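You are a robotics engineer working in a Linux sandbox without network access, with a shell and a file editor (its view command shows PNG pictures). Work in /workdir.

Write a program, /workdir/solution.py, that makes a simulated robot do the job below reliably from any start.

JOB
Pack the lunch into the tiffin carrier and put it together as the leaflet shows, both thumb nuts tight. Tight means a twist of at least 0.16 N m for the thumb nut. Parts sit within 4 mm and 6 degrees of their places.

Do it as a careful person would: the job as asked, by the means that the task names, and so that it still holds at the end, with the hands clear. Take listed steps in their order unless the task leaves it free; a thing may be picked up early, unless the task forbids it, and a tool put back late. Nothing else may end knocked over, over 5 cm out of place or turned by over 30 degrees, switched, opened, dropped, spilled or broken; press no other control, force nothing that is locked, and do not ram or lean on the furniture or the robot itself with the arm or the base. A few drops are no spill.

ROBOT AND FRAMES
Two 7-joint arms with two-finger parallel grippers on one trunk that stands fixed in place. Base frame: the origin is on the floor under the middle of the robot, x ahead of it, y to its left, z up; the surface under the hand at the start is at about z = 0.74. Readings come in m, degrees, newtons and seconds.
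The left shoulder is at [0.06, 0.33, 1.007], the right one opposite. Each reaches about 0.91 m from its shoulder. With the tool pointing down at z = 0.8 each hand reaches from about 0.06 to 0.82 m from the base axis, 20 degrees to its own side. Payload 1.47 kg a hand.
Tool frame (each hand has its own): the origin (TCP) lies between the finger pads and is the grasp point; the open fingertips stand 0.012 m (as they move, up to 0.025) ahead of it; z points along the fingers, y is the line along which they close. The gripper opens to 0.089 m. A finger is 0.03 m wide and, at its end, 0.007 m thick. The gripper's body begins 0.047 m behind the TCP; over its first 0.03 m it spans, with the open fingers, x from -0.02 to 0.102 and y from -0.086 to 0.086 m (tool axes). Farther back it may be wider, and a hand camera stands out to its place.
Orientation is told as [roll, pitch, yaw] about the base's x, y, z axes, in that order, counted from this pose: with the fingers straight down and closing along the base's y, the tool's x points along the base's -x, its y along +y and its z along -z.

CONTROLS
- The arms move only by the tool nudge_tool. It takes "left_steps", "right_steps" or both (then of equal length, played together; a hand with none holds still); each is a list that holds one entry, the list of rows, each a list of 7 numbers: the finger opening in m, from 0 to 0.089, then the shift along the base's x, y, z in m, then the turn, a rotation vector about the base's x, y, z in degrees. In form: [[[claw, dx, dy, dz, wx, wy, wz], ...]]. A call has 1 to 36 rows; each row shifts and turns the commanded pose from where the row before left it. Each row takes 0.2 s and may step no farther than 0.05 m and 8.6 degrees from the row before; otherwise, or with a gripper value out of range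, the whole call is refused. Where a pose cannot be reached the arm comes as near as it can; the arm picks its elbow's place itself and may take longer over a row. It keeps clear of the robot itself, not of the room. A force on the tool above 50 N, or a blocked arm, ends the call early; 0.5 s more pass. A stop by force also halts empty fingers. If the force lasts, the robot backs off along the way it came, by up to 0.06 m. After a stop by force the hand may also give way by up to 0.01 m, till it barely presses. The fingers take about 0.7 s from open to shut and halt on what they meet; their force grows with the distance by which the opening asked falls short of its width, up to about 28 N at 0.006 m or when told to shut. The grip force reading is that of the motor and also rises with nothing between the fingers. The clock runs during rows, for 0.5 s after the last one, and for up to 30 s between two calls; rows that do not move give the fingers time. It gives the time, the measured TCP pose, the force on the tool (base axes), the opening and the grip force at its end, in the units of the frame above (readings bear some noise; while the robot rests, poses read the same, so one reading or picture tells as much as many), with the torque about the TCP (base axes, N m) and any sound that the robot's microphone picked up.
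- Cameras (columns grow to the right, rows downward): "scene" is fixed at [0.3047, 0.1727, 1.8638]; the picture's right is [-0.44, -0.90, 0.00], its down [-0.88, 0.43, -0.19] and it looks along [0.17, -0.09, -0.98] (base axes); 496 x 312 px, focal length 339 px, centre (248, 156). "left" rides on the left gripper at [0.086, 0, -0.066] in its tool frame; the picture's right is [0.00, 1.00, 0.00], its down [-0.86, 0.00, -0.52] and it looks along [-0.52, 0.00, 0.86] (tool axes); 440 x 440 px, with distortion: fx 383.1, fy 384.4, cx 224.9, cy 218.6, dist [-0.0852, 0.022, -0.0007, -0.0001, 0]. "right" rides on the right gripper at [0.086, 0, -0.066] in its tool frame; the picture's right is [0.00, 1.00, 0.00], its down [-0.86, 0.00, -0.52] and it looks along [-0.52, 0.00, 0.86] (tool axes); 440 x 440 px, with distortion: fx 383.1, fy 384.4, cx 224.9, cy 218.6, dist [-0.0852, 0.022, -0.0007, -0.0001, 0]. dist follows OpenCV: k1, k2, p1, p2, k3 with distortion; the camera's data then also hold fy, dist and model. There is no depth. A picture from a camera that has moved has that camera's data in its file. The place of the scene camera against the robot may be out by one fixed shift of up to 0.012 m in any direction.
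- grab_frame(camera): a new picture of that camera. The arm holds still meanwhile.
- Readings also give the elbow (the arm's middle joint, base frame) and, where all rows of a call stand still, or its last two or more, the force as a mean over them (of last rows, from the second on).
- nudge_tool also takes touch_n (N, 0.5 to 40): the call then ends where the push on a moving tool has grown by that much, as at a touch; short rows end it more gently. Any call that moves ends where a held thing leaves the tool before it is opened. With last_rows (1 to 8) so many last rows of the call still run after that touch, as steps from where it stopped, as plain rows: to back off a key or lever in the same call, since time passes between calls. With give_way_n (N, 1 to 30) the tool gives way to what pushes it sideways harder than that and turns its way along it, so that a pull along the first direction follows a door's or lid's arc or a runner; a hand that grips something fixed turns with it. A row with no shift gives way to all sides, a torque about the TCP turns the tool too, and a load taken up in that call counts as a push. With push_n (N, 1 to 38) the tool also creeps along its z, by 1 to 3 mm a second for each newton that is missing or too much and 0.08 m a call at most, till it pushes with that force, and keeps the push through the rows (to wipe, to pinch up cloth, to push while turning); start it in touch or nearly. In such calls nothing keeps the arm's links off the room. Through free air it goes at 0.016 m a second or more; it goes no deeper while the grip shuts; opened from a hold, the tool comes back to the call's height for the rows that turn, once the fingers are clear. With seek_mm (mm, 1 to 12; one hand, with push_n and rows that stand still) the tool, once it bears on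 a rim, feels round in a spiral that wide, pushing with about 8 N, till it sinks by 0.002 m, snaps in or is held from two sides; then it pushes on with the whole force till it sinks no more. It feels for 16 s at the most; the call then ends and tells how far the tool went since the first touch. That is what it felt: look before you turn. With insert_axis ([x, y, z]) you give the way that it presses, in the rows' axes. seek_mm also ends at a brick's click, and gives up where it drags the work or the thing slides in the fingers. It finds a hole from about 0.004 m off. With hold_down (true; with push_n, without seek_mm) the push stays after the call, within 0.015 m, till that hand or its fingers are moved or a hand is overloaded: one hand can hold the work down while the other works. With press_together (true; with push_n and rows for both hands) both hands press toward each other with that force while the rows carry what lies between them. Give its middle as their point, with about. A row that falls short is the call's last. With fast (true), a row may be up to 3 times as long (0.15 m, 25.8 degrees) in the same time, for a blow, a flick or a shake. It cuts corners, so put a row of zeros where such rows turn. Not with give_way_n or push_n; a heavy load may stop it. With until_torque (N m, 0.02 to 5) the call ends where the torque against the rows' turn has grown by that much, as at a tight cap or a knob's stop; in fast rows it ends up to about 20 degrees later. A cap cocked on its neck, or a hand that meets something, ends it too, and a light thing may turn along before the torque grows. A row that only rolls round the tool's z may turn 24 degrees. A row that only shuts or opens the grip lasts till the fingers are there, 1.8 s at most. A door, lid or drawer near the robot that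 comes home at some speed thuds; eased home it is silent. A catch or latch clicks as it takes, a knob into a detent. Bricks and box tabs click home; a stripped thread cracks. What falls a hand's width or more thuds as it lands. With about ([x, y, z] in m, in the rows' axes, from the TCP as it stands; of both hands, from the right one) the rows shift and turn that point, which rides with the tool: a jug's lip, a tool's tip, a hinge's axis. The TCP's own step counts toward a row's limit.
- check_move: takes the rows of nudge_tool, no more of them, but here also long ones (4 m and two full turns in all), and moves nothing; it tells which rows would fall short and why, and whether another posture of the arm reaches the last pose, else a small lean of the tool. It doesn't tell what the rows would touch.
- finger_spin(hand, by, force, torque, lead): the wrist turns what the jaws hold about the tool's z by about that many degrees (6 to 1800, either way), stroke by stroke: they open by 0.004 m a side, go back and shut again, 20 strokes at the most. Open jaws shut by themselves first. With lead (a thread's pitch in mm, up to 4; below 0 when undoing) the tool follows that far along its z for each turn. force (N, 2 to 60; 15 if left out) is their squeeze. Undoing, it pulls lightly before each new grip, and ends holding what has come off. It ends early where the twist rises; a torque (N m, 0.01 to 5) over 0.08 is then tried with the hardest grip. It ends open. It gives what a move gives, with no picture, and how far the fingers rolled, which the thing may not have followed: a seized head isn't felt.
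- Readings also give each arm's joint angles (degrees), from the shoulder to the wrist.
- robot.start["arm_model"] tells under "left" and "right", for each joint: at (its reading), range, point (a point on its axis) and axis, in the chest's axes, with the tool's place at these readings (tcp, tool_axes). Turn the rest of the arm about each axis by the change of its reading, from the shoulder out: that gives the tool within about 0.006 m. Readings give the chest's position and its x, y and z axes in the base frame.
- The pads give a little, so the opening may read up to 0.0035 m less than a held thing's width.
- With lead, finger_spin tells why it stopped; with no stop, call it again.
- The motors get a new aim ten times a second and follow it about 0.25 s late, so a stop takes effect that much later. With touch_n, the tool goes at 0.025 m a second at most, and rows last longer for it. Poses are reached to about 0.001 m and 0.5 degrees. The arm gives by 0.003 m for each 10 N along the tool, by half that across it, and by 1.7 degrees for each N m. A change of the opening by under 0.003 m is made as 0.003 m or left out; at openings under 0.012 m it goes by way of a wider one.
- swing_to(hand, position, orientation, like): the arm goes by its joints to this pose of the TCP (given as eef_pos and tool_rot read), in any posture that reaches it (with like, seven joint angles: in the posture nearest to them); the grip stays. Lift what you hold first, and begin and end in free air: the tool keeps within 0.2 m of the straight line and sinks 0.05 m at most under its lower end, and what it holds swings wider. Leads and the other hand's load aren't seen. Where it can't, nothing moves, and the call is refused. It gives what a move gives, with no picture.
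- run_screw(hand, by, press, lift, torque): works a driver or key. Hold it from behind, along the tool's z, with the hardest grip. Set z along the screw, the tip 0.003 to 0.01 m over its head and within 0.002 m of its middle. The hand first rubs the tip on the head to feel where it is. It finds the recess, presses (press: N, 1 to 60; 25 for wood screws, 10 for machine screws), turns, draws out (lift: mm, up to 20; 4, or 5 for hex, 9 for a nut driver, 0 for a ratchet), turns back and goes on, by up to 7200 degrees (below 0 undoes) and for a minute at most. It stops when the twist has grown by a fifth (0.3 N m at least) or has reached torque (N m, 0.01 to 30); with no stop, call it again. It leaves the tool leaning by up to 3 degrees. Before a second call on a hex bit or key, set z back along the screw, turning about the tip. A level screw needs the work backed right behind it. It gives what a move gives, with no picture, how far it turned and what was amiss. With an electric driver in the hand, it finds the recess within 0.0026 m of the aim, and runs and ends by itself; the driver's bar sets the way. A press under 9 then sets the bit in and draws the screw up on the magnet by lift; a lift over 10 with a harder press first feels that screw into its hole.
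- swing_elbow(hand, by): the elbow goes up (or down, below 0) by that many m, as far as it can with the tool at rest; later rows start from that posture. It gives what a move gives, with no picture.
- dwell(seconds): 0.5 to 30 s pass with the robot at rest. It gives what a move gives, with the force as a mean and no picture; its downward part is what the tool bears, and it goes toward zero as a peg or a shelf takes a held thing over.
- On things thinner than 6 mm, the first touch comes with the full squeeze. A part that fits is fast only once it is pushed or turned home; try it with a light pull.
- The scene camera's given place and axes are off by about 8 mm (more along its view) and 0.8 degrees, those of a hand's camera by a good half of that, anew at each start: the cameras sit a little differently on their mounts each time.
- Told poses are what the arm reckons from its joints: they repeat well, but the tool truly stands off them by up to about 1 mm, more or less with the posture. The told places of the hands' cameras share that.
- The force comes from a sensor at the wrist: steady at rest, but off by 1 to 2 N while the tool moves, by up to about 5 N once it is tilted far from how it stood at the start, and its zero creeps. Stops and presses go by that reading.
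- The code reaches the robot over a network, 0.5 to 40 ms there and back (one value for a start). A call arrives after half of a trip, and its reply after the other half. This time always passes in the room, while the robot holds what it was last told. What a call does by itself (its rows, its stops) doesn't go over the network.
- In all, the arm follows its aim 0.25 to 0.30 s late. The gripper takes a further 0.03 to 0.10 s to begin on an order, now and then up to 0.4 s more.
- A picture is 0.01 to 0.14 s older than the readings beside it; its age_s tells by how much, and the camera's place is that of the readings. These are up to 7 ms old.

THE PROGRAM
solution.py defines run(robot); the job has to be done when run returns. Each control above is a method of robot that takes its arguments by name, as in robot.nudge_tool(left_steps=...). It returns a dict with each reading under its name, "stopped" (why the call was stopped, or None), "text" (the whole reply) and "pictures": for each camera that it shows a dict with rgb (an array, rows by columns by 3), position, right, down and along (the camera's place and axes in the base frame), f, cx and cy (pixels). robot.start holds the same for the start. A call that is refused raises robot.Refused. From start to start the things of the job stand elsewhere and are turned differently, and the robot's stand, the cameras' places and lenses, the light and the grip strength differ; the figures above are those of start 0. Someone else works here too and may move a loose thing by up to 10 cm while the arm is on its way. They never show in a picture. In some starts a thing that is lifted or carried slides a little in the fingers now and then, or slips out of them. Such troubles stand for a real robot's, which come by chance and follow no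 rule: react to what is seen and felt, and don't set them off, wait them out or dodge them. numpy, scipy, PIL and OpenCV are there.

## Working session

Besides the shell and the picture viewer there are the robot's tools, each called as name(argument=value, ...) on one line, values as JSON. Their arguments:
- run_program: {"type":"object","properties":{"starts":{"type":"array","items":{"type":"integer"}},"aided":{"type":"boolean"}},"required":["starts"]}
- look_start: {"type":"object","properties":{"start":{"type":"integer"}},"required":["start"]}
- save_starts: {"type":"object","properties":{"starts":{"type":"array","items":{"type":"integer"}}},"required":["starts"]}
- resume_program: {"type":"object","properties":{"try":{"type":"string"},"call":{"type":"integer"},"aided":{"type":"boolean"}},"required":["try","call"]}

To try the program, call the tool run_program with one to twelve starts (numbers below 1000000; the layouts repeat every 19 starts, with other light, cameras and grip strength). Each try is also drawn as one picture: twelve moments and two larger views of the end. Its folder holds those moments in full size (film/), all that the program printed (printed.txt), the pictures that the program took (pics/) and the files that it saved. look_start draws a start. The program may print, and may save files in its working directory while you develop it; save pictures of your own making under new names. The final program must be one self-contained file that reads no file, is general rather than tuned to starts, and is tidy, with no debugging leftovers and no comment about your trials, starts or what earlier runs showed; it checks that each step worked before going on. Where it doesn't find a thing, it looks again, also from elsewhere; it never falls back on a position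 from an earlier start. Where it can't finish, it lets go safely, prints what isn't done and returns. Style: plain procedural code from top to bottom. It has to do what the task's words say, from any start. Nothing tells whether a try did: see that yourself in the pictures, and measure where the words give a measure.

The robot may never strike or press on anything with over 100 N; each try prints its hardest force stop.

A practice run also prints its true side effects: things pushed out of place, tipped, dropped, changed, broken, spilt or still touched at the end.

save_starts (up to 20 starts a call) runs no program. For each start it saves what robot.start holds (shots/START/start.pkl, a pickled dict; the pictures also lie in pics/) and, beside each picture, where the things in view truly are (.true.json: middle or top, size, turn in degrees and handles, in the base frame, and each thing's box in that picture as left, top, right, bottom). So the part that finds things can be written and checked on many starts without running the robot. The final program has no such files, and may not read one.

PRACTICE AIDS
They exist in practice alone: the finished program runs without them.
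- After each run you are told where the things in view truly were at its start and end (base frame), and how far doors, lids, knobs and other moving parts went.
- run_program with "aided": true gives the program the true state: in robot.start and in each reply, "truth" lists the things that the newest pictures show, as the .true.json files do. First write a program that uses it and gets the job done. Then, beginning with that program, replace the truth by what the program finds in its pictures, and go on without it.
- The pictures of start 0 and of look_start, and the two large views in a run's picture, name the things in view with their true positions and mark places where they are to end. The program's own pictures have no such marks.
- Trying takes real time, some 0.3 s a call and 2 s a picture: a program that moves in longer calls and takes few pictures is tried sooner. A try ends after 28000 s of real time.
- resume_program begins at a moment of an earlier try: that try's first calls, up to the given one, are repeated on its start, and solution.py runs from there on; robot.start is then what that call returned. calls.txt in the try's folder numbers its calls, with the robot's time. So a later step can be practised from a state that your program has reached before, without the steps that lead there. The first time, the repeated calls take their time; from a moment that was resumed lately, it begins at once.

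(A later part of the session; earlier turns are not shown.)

```bash
cd /workdir; ls runs | tail -15; wc -l src/*.py
```

```text
053_start75
054_start78
055_start75
056_start73
056_start78
056_start83
056_start84
056_start85
056_start86
056_start87
056_start88
056_start89
056_start90
056_start91
056_start94
   402 src/a_base.py
    59 src/b_camera.py
   268 src/c_edges.py
   360 src/d_find.py
   138 src/e_look.py
   369 src/f_handle.py
   450 src/g_job.py
    61 src/z_collect.py
   103 src/z_debug.py
    15 src/z_drops.py
    13 src/z_exp.py
  2238 total
031 (resume 8) ok, stroke 0.22-0.27. swing() now uses a halfway pose near the wall. Next: aided debug run on 44,50-56.
032 (aided 44,50-56): 44 failed (pink tier slipped, then carrier not found), 52 failed (handle fallen), 56 many 'carrier not where it was', 50 arm blocked at call 3.
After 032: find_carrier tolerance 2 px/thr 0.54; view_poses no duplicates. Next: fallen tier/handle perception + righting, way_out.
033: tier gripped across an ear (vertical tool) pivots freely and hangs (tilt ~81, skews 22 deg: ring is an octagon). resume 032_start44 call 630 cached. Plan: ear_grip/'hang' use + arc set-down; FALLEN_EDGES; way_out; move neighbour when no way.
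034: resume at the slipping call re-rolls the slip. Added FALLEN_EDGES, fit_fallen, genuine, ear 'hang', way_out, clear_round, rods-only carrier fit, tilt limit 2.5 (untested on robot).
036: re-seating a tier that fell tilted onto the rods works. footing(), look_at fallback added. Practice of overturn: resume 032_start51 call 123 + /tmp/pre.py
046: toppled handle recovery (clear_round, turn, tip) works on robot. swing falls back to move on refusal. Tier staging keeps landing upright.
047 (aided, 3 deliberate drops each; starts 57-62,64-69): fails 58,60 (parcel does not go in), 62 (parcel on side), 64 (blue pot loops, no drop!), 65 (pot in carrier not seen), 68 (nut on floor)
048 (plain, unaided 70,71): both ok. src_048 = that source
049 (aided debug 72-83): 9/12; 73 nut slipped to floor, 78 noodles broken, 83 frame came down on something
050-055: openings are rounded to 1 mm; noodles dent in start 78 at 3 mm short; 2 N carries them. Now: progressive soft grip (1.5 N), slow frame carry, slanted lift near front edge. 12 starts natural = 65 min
```

```bash
cd /workdir; cat src/a_base.py src/f_handle.py
```

```text
"""Packs the lunch into the tiffin carrier and assembles it in the order of the leaflet.

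Poses are 4x4 matrices in the base frame. A part's own frame has its origin in the middle of its
underside, z up and x along the line of the rods (for food: along the direction that the jaws do not close in).
"""
import itertools

import cv2
import numpy as np
from scipy.optimize import minimize
from scipy.signal import fftconvolve
from scipy.spatial import ConvexHull
from scipy.spatial.transform import Rotation

HANDS = ("left", "right")
SIDE = {"left": 1, "right": -1}
ACROSS = {"left": 0.17, "right": 0.28}  # how far a hand may cross to the side of the other one, which is parked there
SHOULDER = {hand: np.array([0.06, 0.33 * SIDE[hand], 1.007]) for hand in HANDS}
TABLE = 0.74
BOARD_THICKNESS = 0.01
TRAVEL_HEIGHT = 1.0
IDLE_OPENING = 0.089
CAMERA = np.array([0.086, 0.0, -0.066])
SIGHT = np.array([-0.42, 0.0, 0.907])
ROD_OFFSET = 0.077
ROD_TOP = 0.1965
UP = np.array([0.0, 0.0, 1.0])
SEATS = {  # the parts in the leaflet's order, with the height of each one's underside over that of the frame
    "green tier": 0.005, "parcel 1": 0.012, "parcel 2": 0.012, "yellow tier": 0.053, "red pot": 0.06, "blue pot": 0.06,
    "pink tier": 0.101, "noodles": 0.108, "lid": 0.147, "handle": 0.143, "nut 1": 0.183, "nut 2": 0.183}

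STATE = {"opening": {}, "mount": {hand: np.zeros(8) for hand in HANDS}, "gains": {hand: np.ones(3) for hand in HANDS},
         "hold": None, "packed": {}, "brought": {}, "surveys": 0, "boards": [], "wall": -0.475, "fixtures": np.zeros((0, 3))}
PLACES = {}


class Setback(Exception):
    """A step did not work; the caller may try it again."""


class Refusal(Setback):
    """The robot did not take an order."""


# ---------------------------------------------------------------- geometry

def shift(x=0.0, y=0.0, z=0.0):
    pose = np.eye(4)
    pose[:3, 3] = x, y, z
    return pose


def turn(x=0.0, y=0.0, z=0.0):
    """Pose turned by a rotation vector in degrees."""
    pose = np.eye(4)
    pose[:3, :3] = cv2.Rodrigues(np.radians([x, y, z]))[0]
    return pose


def varied(pose, change):
    return pose @ shift(*change[:3]) @ turn(*change[3:])


def tool(point, heading, lean=0.0):
    """Tool pose with the camera on the side `heading`; `lean` points the fingers to that side."""
    return shift(*point) @ turn(z=heading) @ turn(x=180) @ turn(y=lean)


def apply(pose, points):
    return points @ pose[:3, :3].T + pose[:3, 3]


def inverse(pose):
    return np.linalg.inv(pose)


def heading_of(vector):
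    return np.degrees(np.arctan2(vector[1], vector[0]))


def tilt_of(pose):
    return np.degrees(np.arccos(np.clip(pose[2, 2], -1, 1)))


def fallen(pose):
    return tilt_of(pose) > 45


def rotation_between(start, end):
    return Rotation.from_matrix(end[:3, :3] @ start[:3, :3].T).as_rotvec(degrees=True)


def length(vector):
    return np.linalg.norm(vector, axis=-1)


def ring(radius, z, count=24, x=0.0):
    angle = np.arange(count) * 2 * np.pi / count
    return np.c_[x + radius * np.cos(angle), radius * np.sin(angle), np.full(count, z)]


def corners(box):
    return np.array(list(itertools.product(*np.reshape(box, (3, 2)))))


def rectangle(size, z=0.0):
    return np.array([(x * size[0] / 2, y * size[1] / 2, z) for x, y in ((1, 1), (1, -1), (-1, -1), (-1, 1))])


# ---------------------------------------------------------------- shapes

def stacked(*layers):
    return np.vstack(layers)


def both_ends(points):
    return np.vstack([points + (ROD_OFFSET, 0, 0), points - (ROD_OFFSET, 0, 0)])


SHAPES = {
    "frame": stacked(ring(0.061, 0.0, 48), both_ends(ring(0.01, 0.005, 8)),
                     *[both_ends(ring(0.003, z, 4)) for z in np.linspace(0.01, ROD_TOP, 24)]),
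    "tier": stacked(*[ring(0.062, z, 64) for z in (0.0, 0.018, 0.035, 0.052)], both_ends(ring(0.009, 0.041, 8))),
    "parcel": stacked(*[corners([-0.019, 0.019, -0.026, 0.026, 0, 0.028]) * (a, b, 1) for a in (0, 1) for b in (0, 0.5, 1)]),
    "pot": stacked(ring(0.02, 0.0), ring(0.021, 0.023), ring(0.021, 0.031)),
    "noodles": stacked(*[ring(0.0265, z) * (1.66, 1, 1) for z in (0.0, 0.015, 0.03)]),
    "lid": stacked(ring(0.057, 0.0), ring(0.0622, 0.009, 48), ring(0.04, 0.014), ring(0.0104, 0.029, 8)),
    "handle": stacked(*[both_ends(ring(0.009, z, 8)) for z in (0.0, 0.02, 0.04)],
                      *[corners([x, x, -0.007, 0.007, 0.036, 0.076 if abs(x) < 0.04 else 0.04]) for x in 0.0094 * np.arange(-7, 8)]),
    "nut": stacked(ring(0.008, 0.0, 16), ring(0.012, 0.0045), ring(0.012, 0.014)),
}
DIVIDER = np.linspace((0, -0.058, 0.025), (0, 0.058, 0.025), 30)


def kind_of(name):
    return next(word for word in name.split() if word in SHAPES)


def sort_of(name):
    return name.rstrip(" 12")


def middle(name, pose):
    return apply(pose, SHAPES[kind_of(name)][:, 2].max() / 2 * UP)


def cloud_of(name):
    return apply(PLACES[name], SHAPES[kind_of(name)])


def top_part():
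    """The uppermost round part of the carrier as it stands."""
    return ["frame", *[name for name in STATE["packed"] if kind_of(name) in ("tier", "lid")]][-1]


def fingertip(opening):
    """How far the fingertips stand ahead of the TCP."""
    return 0.025 - 0.013 * (opening / 0.089) ** 3.1


def finger_boxes(opening):
    tip, inner = fingertip(opening), opening / 2
    layers = [(0.015, 0.007, tip - 0.010, tip), (0.015, 0.014, tip - 0.036, tip - 0.010),
              (0.015, 0.03, tip - 0.06, tip - 0.036), (0.01, 0.05, -0.1, tip - 0.06)]
    return [[-x, x, *sorted((side * inner, side * (inner + y))), back, front] for x, y, back, front in layers for side in (1, -1)]


def gripper_boxes(opening):
    """Boxes (x from, x to, y from, y to, z from, z to) round fingers, body, camera, its strut and the wrist."""
    return np.array(finger_boxes(opening) + [
        [-0.025, 0.025, -0.052, 0.052, -0.08, -0.045], [-0.056, 0.038, -0.052, 0.052, -0.15, -0.078],
        [0.073, 0.109, -0.013, 0.013, -0.095, -0.059], [0.037, 0.085, -0.006, 0.006, -0.125, -0.085],
        [-0.04, 0.04, -0.04, 0.04, -0.18, -0.15], [-0.05, 0.05, -0.05, 0.05, -0.3, -0.18]])


# ---------------------------------------------------------------- room to move in

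def board_corners():
    return np.vstack([apply(pose, rectangle(size)) for pose, size in STATE["boards"]])[:, :2]


def table_height(points, margin=0.0):
    """Height of the table or board at each point, with the boards grown by a margin."""
    height = np.full(len(points), TABLE)
    for pose, size in STATE["boards"]:
        local = apply(inverse(pose), points)[:, :2]
        height[(np.abs(local) < size / 2 + margin).all(axis=1)] = TABLE + BOARD_THICKNESS
    return height


def ground_height(points, margin=0.0):
    """Height of what bears a thing at each point: the table, a board or the carrier's top."""
    height = table_height(points, margin)
    if STATE["packed"]:
        top = PLACES[top_part()]
        height[length(points[:, :2] - top[:2, 3]) < 0.062] = top[2, 3] + (0.013 if top_part() == "lid" else 0.007)
    return height


def obstacles(*ignored):
    divider = [apply(PLACES[top_part()], DIVIDER)] if top_part() in ("green tier", "yellow tier") else []
    return np.vstack([cloud_of(name) for name in PLACES if name not in ignored] + divider + [STATE["fixtures"]])


def over_carrier(point):
    return bool(STATE["packed"]) and length(point[:2] - PLACES["frame"][:2, 3]) < 0.06


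def in_carrier(name):
    return over_carrier(middle(name, PLACES[name]))


def clearance(pose, opening, cloud):
    """Distance from the gripper to the nearest point of a cloud, 0.03 at the most."""
    local = apply(inverse(pose), cloud)
    local = local[(np.abs(local[:, :2]) < 0.14).all(axis=1) & (local[:, 2] < 0.055)][:, None]
    boxes = gripper_boxes(opening)
    return length(np.maximum(np.maximum(boxes[:, ::2] - local, local - boxes[:, 1::2]), 0)).min(initial=0.03)


def posture(hand, pose):
    """Joint angles with the arm in an upright plane, and the distance from shoulder to wrist."""
    upper, fore = 0.2977, 0.3512
    z = pose[:3, 2]
    flange = pose[:3, 3] - 0.247 * z - SHOULDER[hand]
    azimuth = np.arctan2(flange[1], flange[0])
    outward = np.array([np.cos(azimuth), np.sin(azimuth), 0])
    across = np.cross([-outward[1], outward[0], 0], z)
    across = -across / length(across)
    wrist = flange - 0.076 * across
    span = length(wrist)
    bend = np.arccos(np.clip((span ** 2 - upper ** 2 - fore ** 2) / (2 * upper * fore), -1, 1))
    shoulder = np.arctan2(wrist @ outward, wrist[2]) - np.arctan2(fore * np.sin(bend), upper + fore * np.cos(bend)) - np.radians(10.16)
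    elbow = bend + np.radians(22.93)
    pitch = np.arctan2(z @ outward, z[2]) % (2 * np.pi) - shoulder - elbow
    roll = np.arctan2(np.cross(across, pose[:3, 0]) @ z, across @ pose[:3, 0])
    return np.degrees([-SIDE[hand] * azimuth, shoulder, 0, elbow, 0, pitch, -SIDE[hand] * roll]), span


def elbow_clear(hand, joints):
    """True if the elbow, which stands out behind the shoulder, keeps off the wall."""
    out = -0.295 * np.sin(np.radians(joints[1])) * np.sin(np.radians(joints[0]))
    return out < (min(0.15, -0.455 - STATE["wall"]) if hand == "right" else 0.15)


def reachable(hand, pose):
    """True if the arm gets there neither stretched nor folded, clear of the other arm and with its elbow off the wall."""
    if (SIDE[hand] * apply(pose, np.array([(0, 0, 0), (0.05, 0, -0.07), (0, 0, -0.25)]))[:, 1]).min() < -ACROSS[hand]:
        return False
    joints, span = posture(hand, pose)
    return 0.25 < span < 0.638 and joints[1] > -55 and elbow_clear(hand, joints) and joints[3] < 172 and abs(joints[6]) < 160


# ---------------------------------------------------------------- moving

def command(name, **arguments):
    robot = STATE["robot"]
    try:
        STATE["reading"] = getattr(robot, name)(**arguments)
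    except robot.Refused as refusal:
        raise Refusal(f"{name} was refused: {refusal}")
    stopped = STATE["reading"]["stopped"]
    if STATE["hold"] and "left the tool" in str(stopped):
        lost, STATE["hold"] = STATE["hold"]["name"], None
        raise Setback(f"the {lost} slipped out of the fingers")
    return stopped


def tool_pose(hand):
    reading = STATE["reading"]
    pose = shift(*reading[hand + "_eef_pos"])
    pose[:3, :3] = Rotation.from_euler("xyz", reading[hand + "_tool_rot"], degrees=True).as_matrix()
    return pose @ turn(y=180)


def gap(hand):
    return STATE["reading"][hand + "_finger_gap"]


def play(hand, steps, **options):
    """Runs steps (shift and turn) with the hand's present opening; tells why they stopped, if they did."""
    rows = [[float(value) for value in (STATE["opening"][hand], *step)] for step in steps]
    for first in range(0, len(rows), 36):
        stopped = command("nudge_tool", **{hand + "_steps": [rows[first:first + 36]]}, **options)
        if stopped:
            return stopped
    return None


def set_opening(hand, opening):
    STATE["opening"][hand] = opening
    play(hand, [np.zeros(6)] * 2)


def move(hand, goal, step=0.035, **options):
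    """Straight move that ends at rest."""
    now = tool_pose(hand)
    change = np.r_[goal[:3, 3] - now[:3, 3], rotation_between(now, goal)]
    count = int(max(1, np.ceil(length(change[:3]) / step), np.ceil(length(change[3:]) / 7)))
    return play(hand, [change / count] * count + [np.zeros(6)], **options)


def settle(hand, goal):
    """Moves to a pose as exactly as the arm can."""
    for _ in range(4):
        if move(hand, goal, step=0.02):
            raise Setback(f"the {hand} hand met something")
        play(hand, [np.zeros(6)])
        if length(tool_pose(hand)[:3, 3] - goal[:3, 3]) < 0.0004 and length(rotation_between(tool_pose(hand), goal)) < 0.25:
            return


def swing_straight(hand, goal):
    angles = Rotation.from_matrix((goal @ turn(y=180))[:3, :3]).as_euler("xyz", degrees=True)
    try:
        stopped = command("swing_to", hand=hand, position=goal[:3, 3].tolist(), orientation=angles.tolist(),
                          like=posture(hand, goal)[0].tolist())
    except Refusal:
        stopped = move(hand, goal)
    if length(tool_pose(hand)[:3, 3] - goal[:3, 3]) > 0.01:
        raise Setback(f"the {hand} arm did not arrive: {stopped}")


def swing(hand, goal):
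    """Goes to a pose by the joints; stretches out on the way where the elbow would else graze the wall."""
    way = np.linspace(STATE["reading"][hand + "_joint angles"], posture(hand, goal)[0], 9)
    if not all(elbow_clear(hand, joints) for joints in way[1:-1]):
        outer, inner = sorted((tool_pose(hand), goal), key=lambda pose: -SIDE[hand] * pose[1, 3])
        x, y = (inner - outer)[:2, 3]
        halfway = above(hand, shift(max(x, 0.0) + 0.12, y / 2) @ outer, inner[2, 3])
        if reachable(hand, halfway):
            swing_straight(hand, halfway)
    swing_straight(hand, goal)


def above(hand, pose, height):
    """The pose raised to a height, and moved toward the shoulder or away from it if the arm needs that."""
    raised = shift(z=max(0.0, height - pose[2, 3])) @ pose
    outward = (raised[:3, 3] - SHOULDER[hand]) * (1, 1, 0)
    options = (shift(*(way * outward / length(outward))) @ raised for way in sorted(np.arange(-30, 31) * 0.005, key=abs))
    return next((option for option in options if reachable(hand, option)), raised)


def rise(hand, height=TRAVEL_HEIGHT):
    for level in (tool_pose(hand)[2, 3] + 0.04, tool_pose(hand)[2, 3] + 0.12, height):
        if tool_pose(hand)[2, 3] < height - 0.005:
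            move(hand, above(hand, tool_pose(hand), min(level, height)))


def park_pose(hand):
    return tool((0.36, 0.5, 1.08), 30) if hand == "left" else tool((0.33, max(STATE["wall"] + 0.125, -0.43), 1.12), 0)


def park(hand):
    if length(tool_pose(hand)[:3, 3] - park_pose(hand)[:3, 3]) > 0.015:
        rise(hand)
        swing(hand, park_pose(hand))


def other(hand):
    return HANDS[hand == "left"]


def travel(hand, goal, height=TRAVEL_HEIGHT):
    """Goes up, across over everything on the table, and down to the goal."""
    park(other(hand))
    rise(hand, height)
    if STATE["hold"] and STATE["hold"]["name"] == "frame":  # held by one rod, it would roll between the fingers in a quick swing
        move(hand, above(hand, goal, height), step=0.005)
    else:
        swing(hand, above(hand, goal, height))
    if goal[2, 3] < height and move(hand, goal):
        raise Setback(f"the {hand} hand met something on its way down")


def view_poses(hand, target, count, distances=(), leans=(0, 15, 30, 45), first=0):
    """Reachable tool poses that show the target unhidden from well spread directions."""
    cloud = obstacles()
    screens = cloud[length(cloud - target) > 0.03] - target
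    options = []
    for heading, lean in itertools.product(range(first, first + 360, 20), leans):
        pose = tool((0, 0, 0), heading, lean)
        ray, eye = pose[:3, :3] @ SIGHT, pose[:3, :3] @ CAMERA
        lowest = max(0.16, (TRAVEL_HEIGHT + 0.001 + eye[2] - target[2]) / -ray[2])
< truncated lines 385-485 >
...ost."""
    kind = kind_of(name)
    spots, _, width, _ = GRIPS[kind]
    for angle, spot in itertools.product(range(0, 360, 15 if kind in ROUND else 180), spots):
        part = PLACES[name] @ turn(z=angle)
        for lean, roll in SLANTS.get(kind, ((0, 0),)):
            yield part, grasp_at(name, part, spot, lean, roll), width, "fit", abs(roll) / 60
        for lean in (15, -15, 30):
            yield part, grasp_at(name, part, spot, lean), width, "move", 0.3 + abs(lean) / 100
        for lean in (0, 15, -15, 30) * (kind == "parcel"):
            yield part, grasp_at(name, part, (*spot[:3], 90), lean), 0.038, "move", 0.4 + abs(lean) / 100


def cramped_grasps(name, plain):
    """Grasps that get a part out of a tier where it lies amiss: off its middle or aslant, to keep off wall and rods."""
    rolls, lifts = ((0,), (0, 0.004)) if kind_of(name) in ROUND and not fallen(PLACES[name]) else ((0, 6, -6, 12, -12), (0, 0.004, 0.008))
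    for (part, pose, width, use, cost), aside, roll, higher in itertools.product(plain, (0, 0.006, -0.006, 0.01, -0.01), rolls, lifts):
        cramped = shift(z=higher) @ pose @ shift(z=0.015) @ turn(x=roll) @ shift(aside, 0, -0.015)
        yield part, cramped, width, "move" if use == "fit" else use, cost + 30 * abs(aside) + abs(roll) / 40 + 60 * higher


def sinking(pose, opening):
    """How far the fingertips would reach under the height that they have to keep over the ground."""
    tips = np.vstack([apply(pose, corners(box)) for width in (opening, opening - 0.012) for box in finger_boxes(max(width, 0))[:2]])
    tips = np.vstack(np.linspace(tips, tips.reshape(-1, 2, 4, 3)[:, ::-1].reshape(-1, 3), 9))
    return (ground_height(tips, 0.003) + 0.0015 - tips[:, 2]).max()


def approach(hand, pose):
    """The way down to a pose: from travel height, by a place to look from, and along the fingers at last."""
    near = pose @ shift(z=-0.03)
    hover = above(hand, near, near[2, 3] + 0.055)
    return [above(hand, hover, TRAVEL_HEIGHT), hover, near, pose]


def effort(hand, pose, opening, cloud, least_room=0.004):
    """What it costs to go to a pose; infinite if the arm cannot or the gripper would touch something."""
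    if not (reachable(hand, pose) and clearance(pose, opening, cloud) > least_room and reachable(hand, pose @ shift(z=-0.03))):
        return np.inf
    way = approach(hand, pose)
    room = min(clearance(start + share * (end - start), opening, cloud) for start, end in zip(way, way[1:]) for share in (0.33, 0.67, 1))
    joints, span = posture(hand, pose)
    if room < least_room or not reachable(hand, way[0]):
        return np.inf
    return 30 * max(0, 0.016 - room) + 300 * max(0, 0.004 - room) + abs(joints[6]) / 900 + 3 * max(0, span - 0.58) + 2 * length((way[0] - pose)[:2, 3])


def holds(name, hands):
    """The feasible ways to take a part, cheapest first."""
    cloud, cramped, options = obstacles(name), in_carrier(name) and kind_of(name) in FOOD, []
    after_fall = {"handle": fallen_handle_grasps, "tier": fallen_tier_grasps}.get(kind_of(name), fallen_grasps)
    plain = after_fall(name) if fallen(PLACES[name]) else grasps(name)
    for part, pose, width, use, cost in cramped_grasps(name, plain) if cramped else plain:
        opening = wide_enough(name, width)
        lift = max(0.0, sinking(pose, opening))
        pose = shift(z=lift) @ pose
        for hand in hands if lift < 0.0045 else ():
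            options.append({"name": name, "hand": hand, "part": part, "grip": inverse(part) @ pose, "width": width, "use": use,
                            "cost": cost + 60 * lift + effort(hand, pose, opening, cloud, 0.0005 if cramped else 0.004)})
    return sorted([option for option in options if option["cost"] < np.inf], key=lambda option: option["cost"])


def grip_force(hand):
    """The grip force; a light one as the mean of several readings."""
    forces = [STATE["reading"][hand + "_grip_force"]]
    for _ in range(3 * (forces[0] < 2.5)):
        play(hand, [np.zeros(6)])
        forces.append(STATE["reading"][hand + "_grip_force"])
    return np.mean(forces[-3:])


def check_hold(hold):
    hand = hold["hand"]
    if grip_force(hand) < 0.5 or not -0.005 - 0.003 * (kind_of(hold["name"]) in SOFT) < gap(hand) - hold["width"] < 0.003:
        raise Setback(f"the {hold['name']} is not held as it should be")


def shut_on(hold):
    """Shuts the fingers on a part; on soft food a little farther each time, until the grip is just firm."""
    hand, kind = hold["hand"], kind_of(hold["name"])
    opening = max(0.0, hold["width"] - GRIPS[kind][3])
    set_opening(hand, hold["width"] + 0.003)
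    set_opening(hand, opening)
    for _ in range(4 * (kind in SOFT)):
        if grip_force(hand) > SOFT_GRIP:
            break
        opening -= 0.001
        set_opening(hand, opening + 0.006)
        set_opening(hand, opening)
    check_hold(hold)


def carry_height(hold):
    """Height of the TCP at which the held part passes over the rods, or the frame over all the rest."""
    under = (hold["part"] @ hold["grip"])[2, 3] - apply(hold["part"], SHAPES[kind_of(hold["name"])])[:, 2].min()
    if hold["use"] == "hang":
        under = HANGING_LENGTH + 0.017
    return max(TRAVEL_HEIGHT, under + (0.84 if hold["name"] == "frame" else PLACES["frame"][2, 3] + ROD_TOP + 0.012))


def reach_for(name, hand, pose, step):
    """Goes to a pose at a part; the shorter the step, the lighter the touch that stops it."""
    if move(hand, pose, step=step, touch_n=1.5 + 900 * step):
        raise Setback(f"the fingers met something at the {name}")


def still_there(name, views):
    pose = fit_part(name, views, PLACES[name], FREE / 4, (8, 6, 4, 3)) if views else PLACES[name]
    return not views or match(name, views, pose) > 0.25 and length(middle(name, pose) - middle(name, PLACES[name])) < 0.006


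def way_out(name):
    """The shortest level shift that brings a part out from under its neighbours without pushing them."""
    own, cloud = cloud_of(name), obstacles(name)
    cloud = cloud[(cloud[:, 2] > own[:, 2].min() + 0.004) & (distance_to(cloud, own) < 0.12)]
    sides, low = ConvexHull(own[:, :2]).equations, cloud[:, 2] < own[:, 2].max()

    def overlap(points, way):
        return -((points[:, :2] - way[:2]) @ sides[:, :2].T + sides[:, 2]).max(axis=1).min(initial=1.0)
    if in_carrier(name) or tilt_of(PLACES[name]) > 10 or overlap(cloud, np.zeros(3)) < -0.001:
        return np.zeros(3)
    allowed = max(0.0, overlap(cloud[low], np.zeros(3))) + 0.001
    ways = (way for distance in np.arange(1, 20) * 0.006 for way in ring(distance, 0.003, 36) if overlap(cloud, way) < -0.005)
    return next((way for way in ways if all(overlap(cloud[low], step) < allowed for step in np.linspace(0, way, 12))), np.zeros(3))


def lift(hold):
    """Lifts a part; from near the table's front edge aslant, so that it would not drop to the floor."""
    hand, shape, cloud = hold["hand"], SHAPES[kind_of(hold["name"])], obstacles(hold["name"])
    start = shift(z=0.035) @ tool_pose(hand)
    for inward in np.arange(board_corners()[:, 0].min() + 0.11 - start[0, 3], 0.02, -0.02) if kind_of(hold["name"]) in SMALL else ():
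        way = np.linspace(start, shift(inward, 0, carry_height(hold) - start[2, 3]) @ start, 16)
        room = min(min(clearance(pose, gap(hand), cloud), length(apply(pose @ inverse(hold["grip"]), shape)[:, None] - cloud).min()) for pose in way[1:])
        if room > 0.015 and all(reachable(hand, pose) for pose in way):
            move(hand, way[0])
            move(hand, way[-1])
            break
    rise(hand, carry_height(hold))


def take(hold, views):
    """Takes a part, with two more looks on the way down; gives up, and tells so, if the part has moved."""
    name, hand, centre = hold["name"], hold["hand"], middle(hold["name"], hold["part"])
    spread = (LEVEL if tilt_of(hold["part"]) < 0.1 else FREE) / 3
    travel(hand, approach(hand, hold["part"] @ hold["grip"])[1])
    views = prepared(name, views + [take_picture(hand)], centre)
    pose = fit_part(name, views, hold["part"], spread, (6, 4, 3, 2.5))
    if match(name, views[-1:], pose) < 0.3:
        return False
    hold["part"] = PLACES[name] = pose
    *_, near, grasp = approach(hand, pose @ hold["grip"])
    set_opening(hand, wide_enough(name, hold["width"]))
    reach_for(name, hand, near, 0.005)
    if not still_there(name, prepared(name, [take_picture(hand)], centre)):
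        return False
    reach_for(name, hand, grasp, 0.001 if kind_of(name) in SOFT else 0.003)
    settle(hand, grasp)
    hold["grip"] = inverse(pose) @ tool_pose(hand)
    shut_on(hold)
    STATE["hold"] = hold
    way = HANGING_LENGTH * UP if hold["use"] == "hang" else way_out(name)
    for step in (way * UP, way) if way.any() else ():
        move(hand, shift(*step) @ grasp, step=0.008)
    lift(hold)
    check_hold(hold)
    return True


def measure_hold(hold):
    """Sees how the part sits in the fingers now, since it may slide there; returns the view."""
    kind = kind_of(hold["name"])
    check_hold(hold)
    view = take_picture(hold["hand"])
    if kind in HELD_EDGES and not fallen(hold["part"]):
        start, edges, axes = view["tool"] @ inverse(hold["grip"]), HELD_EDGES[kind], shift(z=GRIPS[kind][0][0][2])
        axes[:3, :3] = hold["grip"][:3, :3]
        fits = [(fit_edges([view], shift(z=-drop) @ start, edges, np.array(PLAY[kind]), (14, 9, 6, 4, 3), axes), drop) for drop in (0, 0.004, 0.008)]
        score, pose = max(((edge_score([view], pose, edges, 1.0) - 8 * drop, pose) for pose, drop in fits), key=lambda fit: fit[0])
        if score > 0.4:
            hold["grip"] = inverse(pose) @ view["tool"]
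    return view


def let_go(hold, goal):
    """Opens the fingers a little and draws them off the part."""
    hand = hold["hand"]
    PLACES[hold["name"]] = goal
    set_opening(hand, hold["width"] + (0.006 if kind_of(hold["name"]) in ("parcel", "pot") else 0.011))
    play(hand, [np.zeros(6)] * 2)
    STATE["hold"] = None
    move(hand, tool_pose(hand) @ shift(z=-0.03), step=0.01)
    rise(hand)
    set_opening(hand, IDLE_OPENING)


def lower(hand, distance, force=2.5):
    """Goes down until a touch; returns the distance that was left."""
    end = shift(z=-distance) @ tool_pose(hand)
    for left, step in ((0.008, 0.004), (0.0, 0.001)):
        drop = tool_pose(hand)[2, 3] - end[2, 3] - left
        count = int(np.ceil(drop / step))
        if count > 0 and play(hand, [np.r_[0, 0, -drop / count, 0, 0, 0]] * count + [np.zeros(6)], touch_n=force):
            break
    return tool_pose(hand)[2, 3] - end[2, 3]


def landing(hold, goal):
    """The tool's poses from where a part touches the ground to where it is let go; a hanging tier is laid over in an arc."""
    if hold["use"] != "hang":
        return [goal @ hold["grip"]]
    end = goal @ ear_grip(-18, 180 * (hold["grip"][1, 1] > 0))
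    arc = apply(turn(z=heading_of(goal[:3, 0])), HANGING_LENGTH * np.c_[np.cos(LAYING_ARC), 0 * LAYING_ARC, np.sin(LAYING_ARC)])
    return [shift(*point) @ end for point in arc - arc[-1]]


def put_down(hold, goal):
    hand = hold["hand"]
    travel(hand, approach(hand, landing(hold, goal)[0])[1], carry_height(hold))
    measure_hold(hold)
    first, *rest = landing(hold, goal)
    settle(hand, shift(z=0.025) @ first)
    lower(hand, 0.05 if rest else 0.025 if kind_of(hold["name"]) in SOFT else 0.029)
    higher = tool_pose(hand)[2, 3] - first[2, 3]
    if higher > 0.016:
        raise Setback(f"the {hold['name']} came down on something")
    for index, pose in enumerate(rest, 1):
        move(hand, shift(z=higher * (1 - (index / len(rest)) ** 3)) @ pose, step=0.006)
    STATE["brought"].pop(hold["name"], None)
    let_go(hold, goal)


def level_spots(radius):
    """Spots on the boards, between them and on to the wall where a thing of some radius stands level."""
    outline = board_corners()
    at_wall = [(x, STATE["wall"]) for x, _ in outline[np.argsort(outline[:, 1])[:2]]]
    hull = cv2.convexHull(np.vstack([outline, at_wall]).astype(np.float32))
    grid = ground_grid(*TABLE_AREA)[::8, ::8].reshape(-1, 2)
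    spots = np.array([(x, y, 0) for x, y in grid.tolist() if cv2.pointPolygonTest(hull, (x, y), True) > radius])
    spots[:, 2] = ground_height(spots, radius)
    return spots[spots[:, 2] == ground_height(spots, -radius)]


def distance_to(spots, cloud):
    return length(spots[:, None, :2] - cloud[:, :2]).min(axis=1)


def rest_attitude(hold):
    """How a held part is to be set down: level; a fallen one with its foot along x, and tipped up if it is held for that."""
    part = hold["part"]
    if hold["use"] in ("fit", "move"):
        return np.eye(4)
    if hold["use"] == "hang":
        return turn(y=-25)
    if hold["name"] == "handle":
        return turn(z=-90) @ turn(x=92 * (hold["use"] == "turn"))
    line = (part @ hold["grip"])[:3, 1]
    part = turn(x=np.degrees(np.arcsin(line[2]))) @ turn(z=-90 - heading_of(line)) @ part
    if kind_of(hold["name"]) == "parcel" and hold["use"] == "turn":
        x, _, z = max(part[:3, :3].T, key=lambda axis: abs(axis[2]))
        part = turn(y=-np.degrees(np.arctan(x / z))) @ part
    attitude = turn(z=-heading_of(-part[:3, 2] if tilt_of(part) < 135 else (part @ hold["grip"])[:3, 0])) @ part
    tipping = min(tilt_of(part), TIPPING_LEAN + 30)  # any farther, and the camera would meet the table
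    return turn(y=tipping * (hold["use"] == "tip")) @ attitude


def free_rests(hold, keep_clear):
    """Poses in which to set a held part down with room round it, the handiest first."""
    name, hand = hold["name"], hold["hand"]
    radius = length(SHAPES[kind_of(name)][:, :2]).max()
    cloud, spots = obstacles(name), level_spots(min(radius, 0.04) + 0.012)
    room = np.minimum(distance_to(spots, cloud) - radius, distance_to(spots, keep_clear) - max(0.13, radius + 0.09))
    reach = {side: length((spots - SHOULDER[side])[:, :2]) for side in HANDS}
    cost = 8 * np.maximum(0, 0.06 - room) + np.abs(reach[hand] - 0.52) + np.maximum(0, reach[other(hand)] - 0.66) / 2
    attitude, opening, offered = rest_attitude(hold), hold["width"] + 0.012, []
    for spot in spots[room > 0.012][np.argsort(cost[room > 0.012])]:
        if any(length(spot - earlier) < spacing for earlier, spacing in offered):
            continue
        options = []
        for angle in (0, 30, -30) if hold["use"] == "turn" else range(0, 360, 30):
            goal = resting(name, spot, turn(z=heading_of(spot - SHOULDER[hand]) + angle) @ attitude)
            goal = shift(z=max(0.0, sinking(landing(hold, goal)[-1], opening))) @ goal
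            wobbly = name == "handle" and np.ptp(ground_height(apply(goal, SHAPES[name] * 1.1))) > 0
            options.append((np.inf if wobbly else max(effort(hand, pose, opening, cloud) for pose in landing(hold, goal)[::7]), angle, goal))
        feasible = min(options)[0] < np.inf
        offered.append((spot, 0.045 if feasible else 0.025))
        if feasible:
            yield min(options)[2]
```

```bash
cd /workdir; sed -n 378,402p src/a_base.py; sed -n 1,85p src/f_handle.py
```

```text
    cloud = obstacles()
    screens = cloud[length(cloud - target) > 0.03] - target
    options = []
    for heading, lean in itertools.product(range(first, first + 360, 20), leans):
        pose = tool((0, 0, 0), heading, lean)
        ray, eye = pose[:3, :3] @ SIGHT, pose[:3, :3] @ CAMERA
        lowest = max(0.16, (TRAVEL_HEIGHT + 0.001 + eye[2] - target[2]) / -ray[2])
        hidden = ((screens @ ray < 0) & (length(np.cross(screens, ray)) < 0.012)).sum() > 2
        for distance in distances or (lowest,):
            pose = tool(target - ray * distance - eye, heading, lean)
            inside = SIDE[hand] * (pose[1, 3] - 0.25 * pose[1, 2]) < max(SIDE[hand] * target[1] + 0.03, 0.33)
            if inside and reachable(hand, pose) and clearance(pose, IDLE_OPENING, cloud) > 0.025:
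                joints = posture(hand, pose)[0]
                effort = lean / 200 + abs(joints[6]) / 900 + hidden
                options.append((pose, np.r_[ray, 0.2 * pose[:3, 0], 4 * distance * bool(distances)], effort, joints[6]))
    if len(options) < count:
        raise Setback(f"the {hand} camera cannot be brought to see {target.round(2)}")
    pairs = itertools.combinations(options, 2)
    chosen = list(max(pairs, key=lambda pair: min(0.7, length(pair[0][1] - pair[1][1])) - pair[0][2] - pair[1][2]))
    while len(chosen) < count:
        options = [option for option in options if all(option is not c for c in chosen)]
        chosen.append(max(options, key=lambda option: min(length(option[1] - c[1]) for c in chosen) - option[2]))
    chosen.sort(key=lambda option: option[3] * (1 if STATE["reading"][hand + "_joint angles"][6] < 0 else -1))
    return [option[0] for option in chosen]



# ---------------------------------------------------------------- taking and putting down

def wall_spot(angle, heading):
    return 0.0595 * np.cos(np.radians(angle)), 0.0595 * np.sin(np.radians(angle)), 0.045, heading


GRIPS = {  # spots held (x, y, z, heading; the part's axes), how far behind them the TCP stands, width, squeeze
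    "frame": (((ROD_OFFSET, 0, 0.1845, 90), (ROD_OFFSET, 0, 0.1845, -90)), 0.0, 0.006, 0.006),
    "tier": ((wall_spot(63, -27), wall_spot(-63, 27)), 0.014, 0.006, 0.006),
    "parcel": (((0, 0, 0.016, 0),), 0.016, 0.052, 0.003), "noodles": (((0, 0, 0.015, 0),), 0.014, 0.053, 0.001),
    "pot": (((0, 0, 0.025, 0),), 0.0155, 0.042, 0.003), "lid": (((0, 0, 0.023, 0),), 0.015, 0.021, 0.021),
    "handle": (((0, 0, 0.0683, 0),), 0.014, 0.0155, 0.0155), "nut": (((0, 0, 0.009, 0),), 0.02, 0.024, 0.024)}
SLANTS = {  # leans and rolls of the tool with which a part can go straight into the carrier
    "noodles": ((8, 0),), "handle": ((0, 0), (0, 12), (0, -12), (0, 24), (0, -24))}
PLAY = {  # how a held part may shift and turn, in the tool's axes
    "tier": (0.0007, 0.0005, 0.002, 0.7, 1.5, 1.5), "handle": (0.0005, 0.0005, 0.002, 1, 1, 0.5),
    "lid": (0.001, 0.0005, 0.002, 1, 2, 0), "nut": (0.0007, 0.0005, 0.001, 0.7, 2, 0)}
TIPPING_LEAN = 45
HANGING_LENGTH = 0.163  # of a tier under the ear by which it is held
LAYING_ARC = np.radians(np.linspace(80, 36, 8))  # how steep the line from the table to that ear is while the tier is laid over
SOFT_GRIP = 1.5  # N
FOOD = (*SOFT, "pot")


def wide_enough(name, width):
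    return min(IDLE_OPENING, width + (0.007 if in_carrier(name) else 0.012 if kind_of(name) == "nut" else 0.018))


def grasp_at(name, base, spot, lean, roll=0):
    kind = kind_of(name)
    return base @ tool(spot[:3], spot[3], lean) @ turn(x=roll) @ shift(np.clip(lean / 30, -1, 1) * 0.006 * (kind == "nut"), 0, -GRIPS[kind][1])


def closing_lines(name):
    """The directions in which the jaws can shut on a fallen part, each with the part's width there."""
    pose, size = PLACES[name], np.ptp(SHAPES[kind_of(name)], axis=0)
    if kind_of(name) not in ROUND:
        return zip(pose[:3, :3].T, size)
    sides = np.cross([UP] if tilt_of(pose) < 135 else ring(1, 0, 12)[:6], pose[:3, 2])
    return [(side / length(side), size[0]) for side in sides] + [(pose[:3, 2], size[2])]


def fallen_grasps(name):
    """Ways to hold a part that has fallen over: leaning, to tip it up, or from above, to turn it to a handier heading."""
    pose = PLACES[name]
    for (line, width), sign, lean in itertools.product(closing_lines(name), (1, -1), (TIPPING_LEAN, 0, 15, -15)):
        slope = np.degrees(np.arcsin(np.clip(sign * line[2], -1, 1)))
        base = shift(*middle(name, pose)) @ turn(z=heading_of(sign * line) + 90) @ turn(x=-slope)
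        tipping = lean == TIPPING_LEAN
        if abs(slope) < 40 and (not tipping or abs(slope) < 20 and (base[:3, 0] @ pose[:3, 2] < -0.5 or tilt_of(pose) > 135)):
            cost = (not tipping) + abs(slope) / 60 + 0.3 * abs(line @ pose[:3, 2])
            yield pose, grasp_at(name, base, (0, 0, 0, 0), lean), width, "tip" if tipping else "turn", cost


def fallen_handle_grasps(name):
    """The handle is tipped up held across its posts; to bring it where that can be done, its bars or a sleeve serve too."""
    pose = PLACES[name]
    foot = heading_of(-pose[:3, 2])
    yield pose, tool(apply(pose, 0.063 * UP) + 0.0166 * UP, foot, TIPPING_LEAN), 0.0748, "tip", 0.0
    spots = ((0, 0.06, 0, 0.0748), (0, 0.056, 90, 0.04), (ROD_OFFSET, 0.017, 0, 0.018), (-ROD_OFFSET, 0.017, 0, 0.018))
    for (x, z, heading, width), angle, lean in itertools.product(spots, (0, 180), (0, 15, -15)):
        hold = tool(apply(pose, np.array([x, 0, z])), foot + heading + angle, lean) @ shift(z=0.005 - abs(lean) / 4000 - fingertip(width))
        yield pose, hold, width, "turn", 1 + 5 * abs(x) + abs(lean) / 50


def ear_grip(slant, heading):
    """A grip across a tier's ear; the fingers point at the tier's middle, or with a slant of 90 the way that it is open."""
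    return shift(ROD_OFFSET, 0, 0.039) @ turn(y=90 + slant) @ tool((-0.005, 0, 0.017), heading)


def fallen_tier_grasps(name):
    """Held across an ear, a tier swings down between the fingers and hangs there."""
    for angle, slant, heading in itertools.product((0, 180), range(90, -1, -15), (0, 180)):
        part = PLACES[name] @ turn(z=angle)
        hold = part @ ear_grip(slant, heading)
        if tilt_of(hold) > 115:
            yield part, hold, 0.0175, "hang", (180 - tilt_of(hold)) / 100 - part[2, 0]


def grasps(name):
    """Ways to hold a part as it stands: its pose (turned where it is symmetric), the tool's, the width, the use and a cost."""
    kind = kind_of(name)
    spots, _, width, _ = GRIPS[kind]
```

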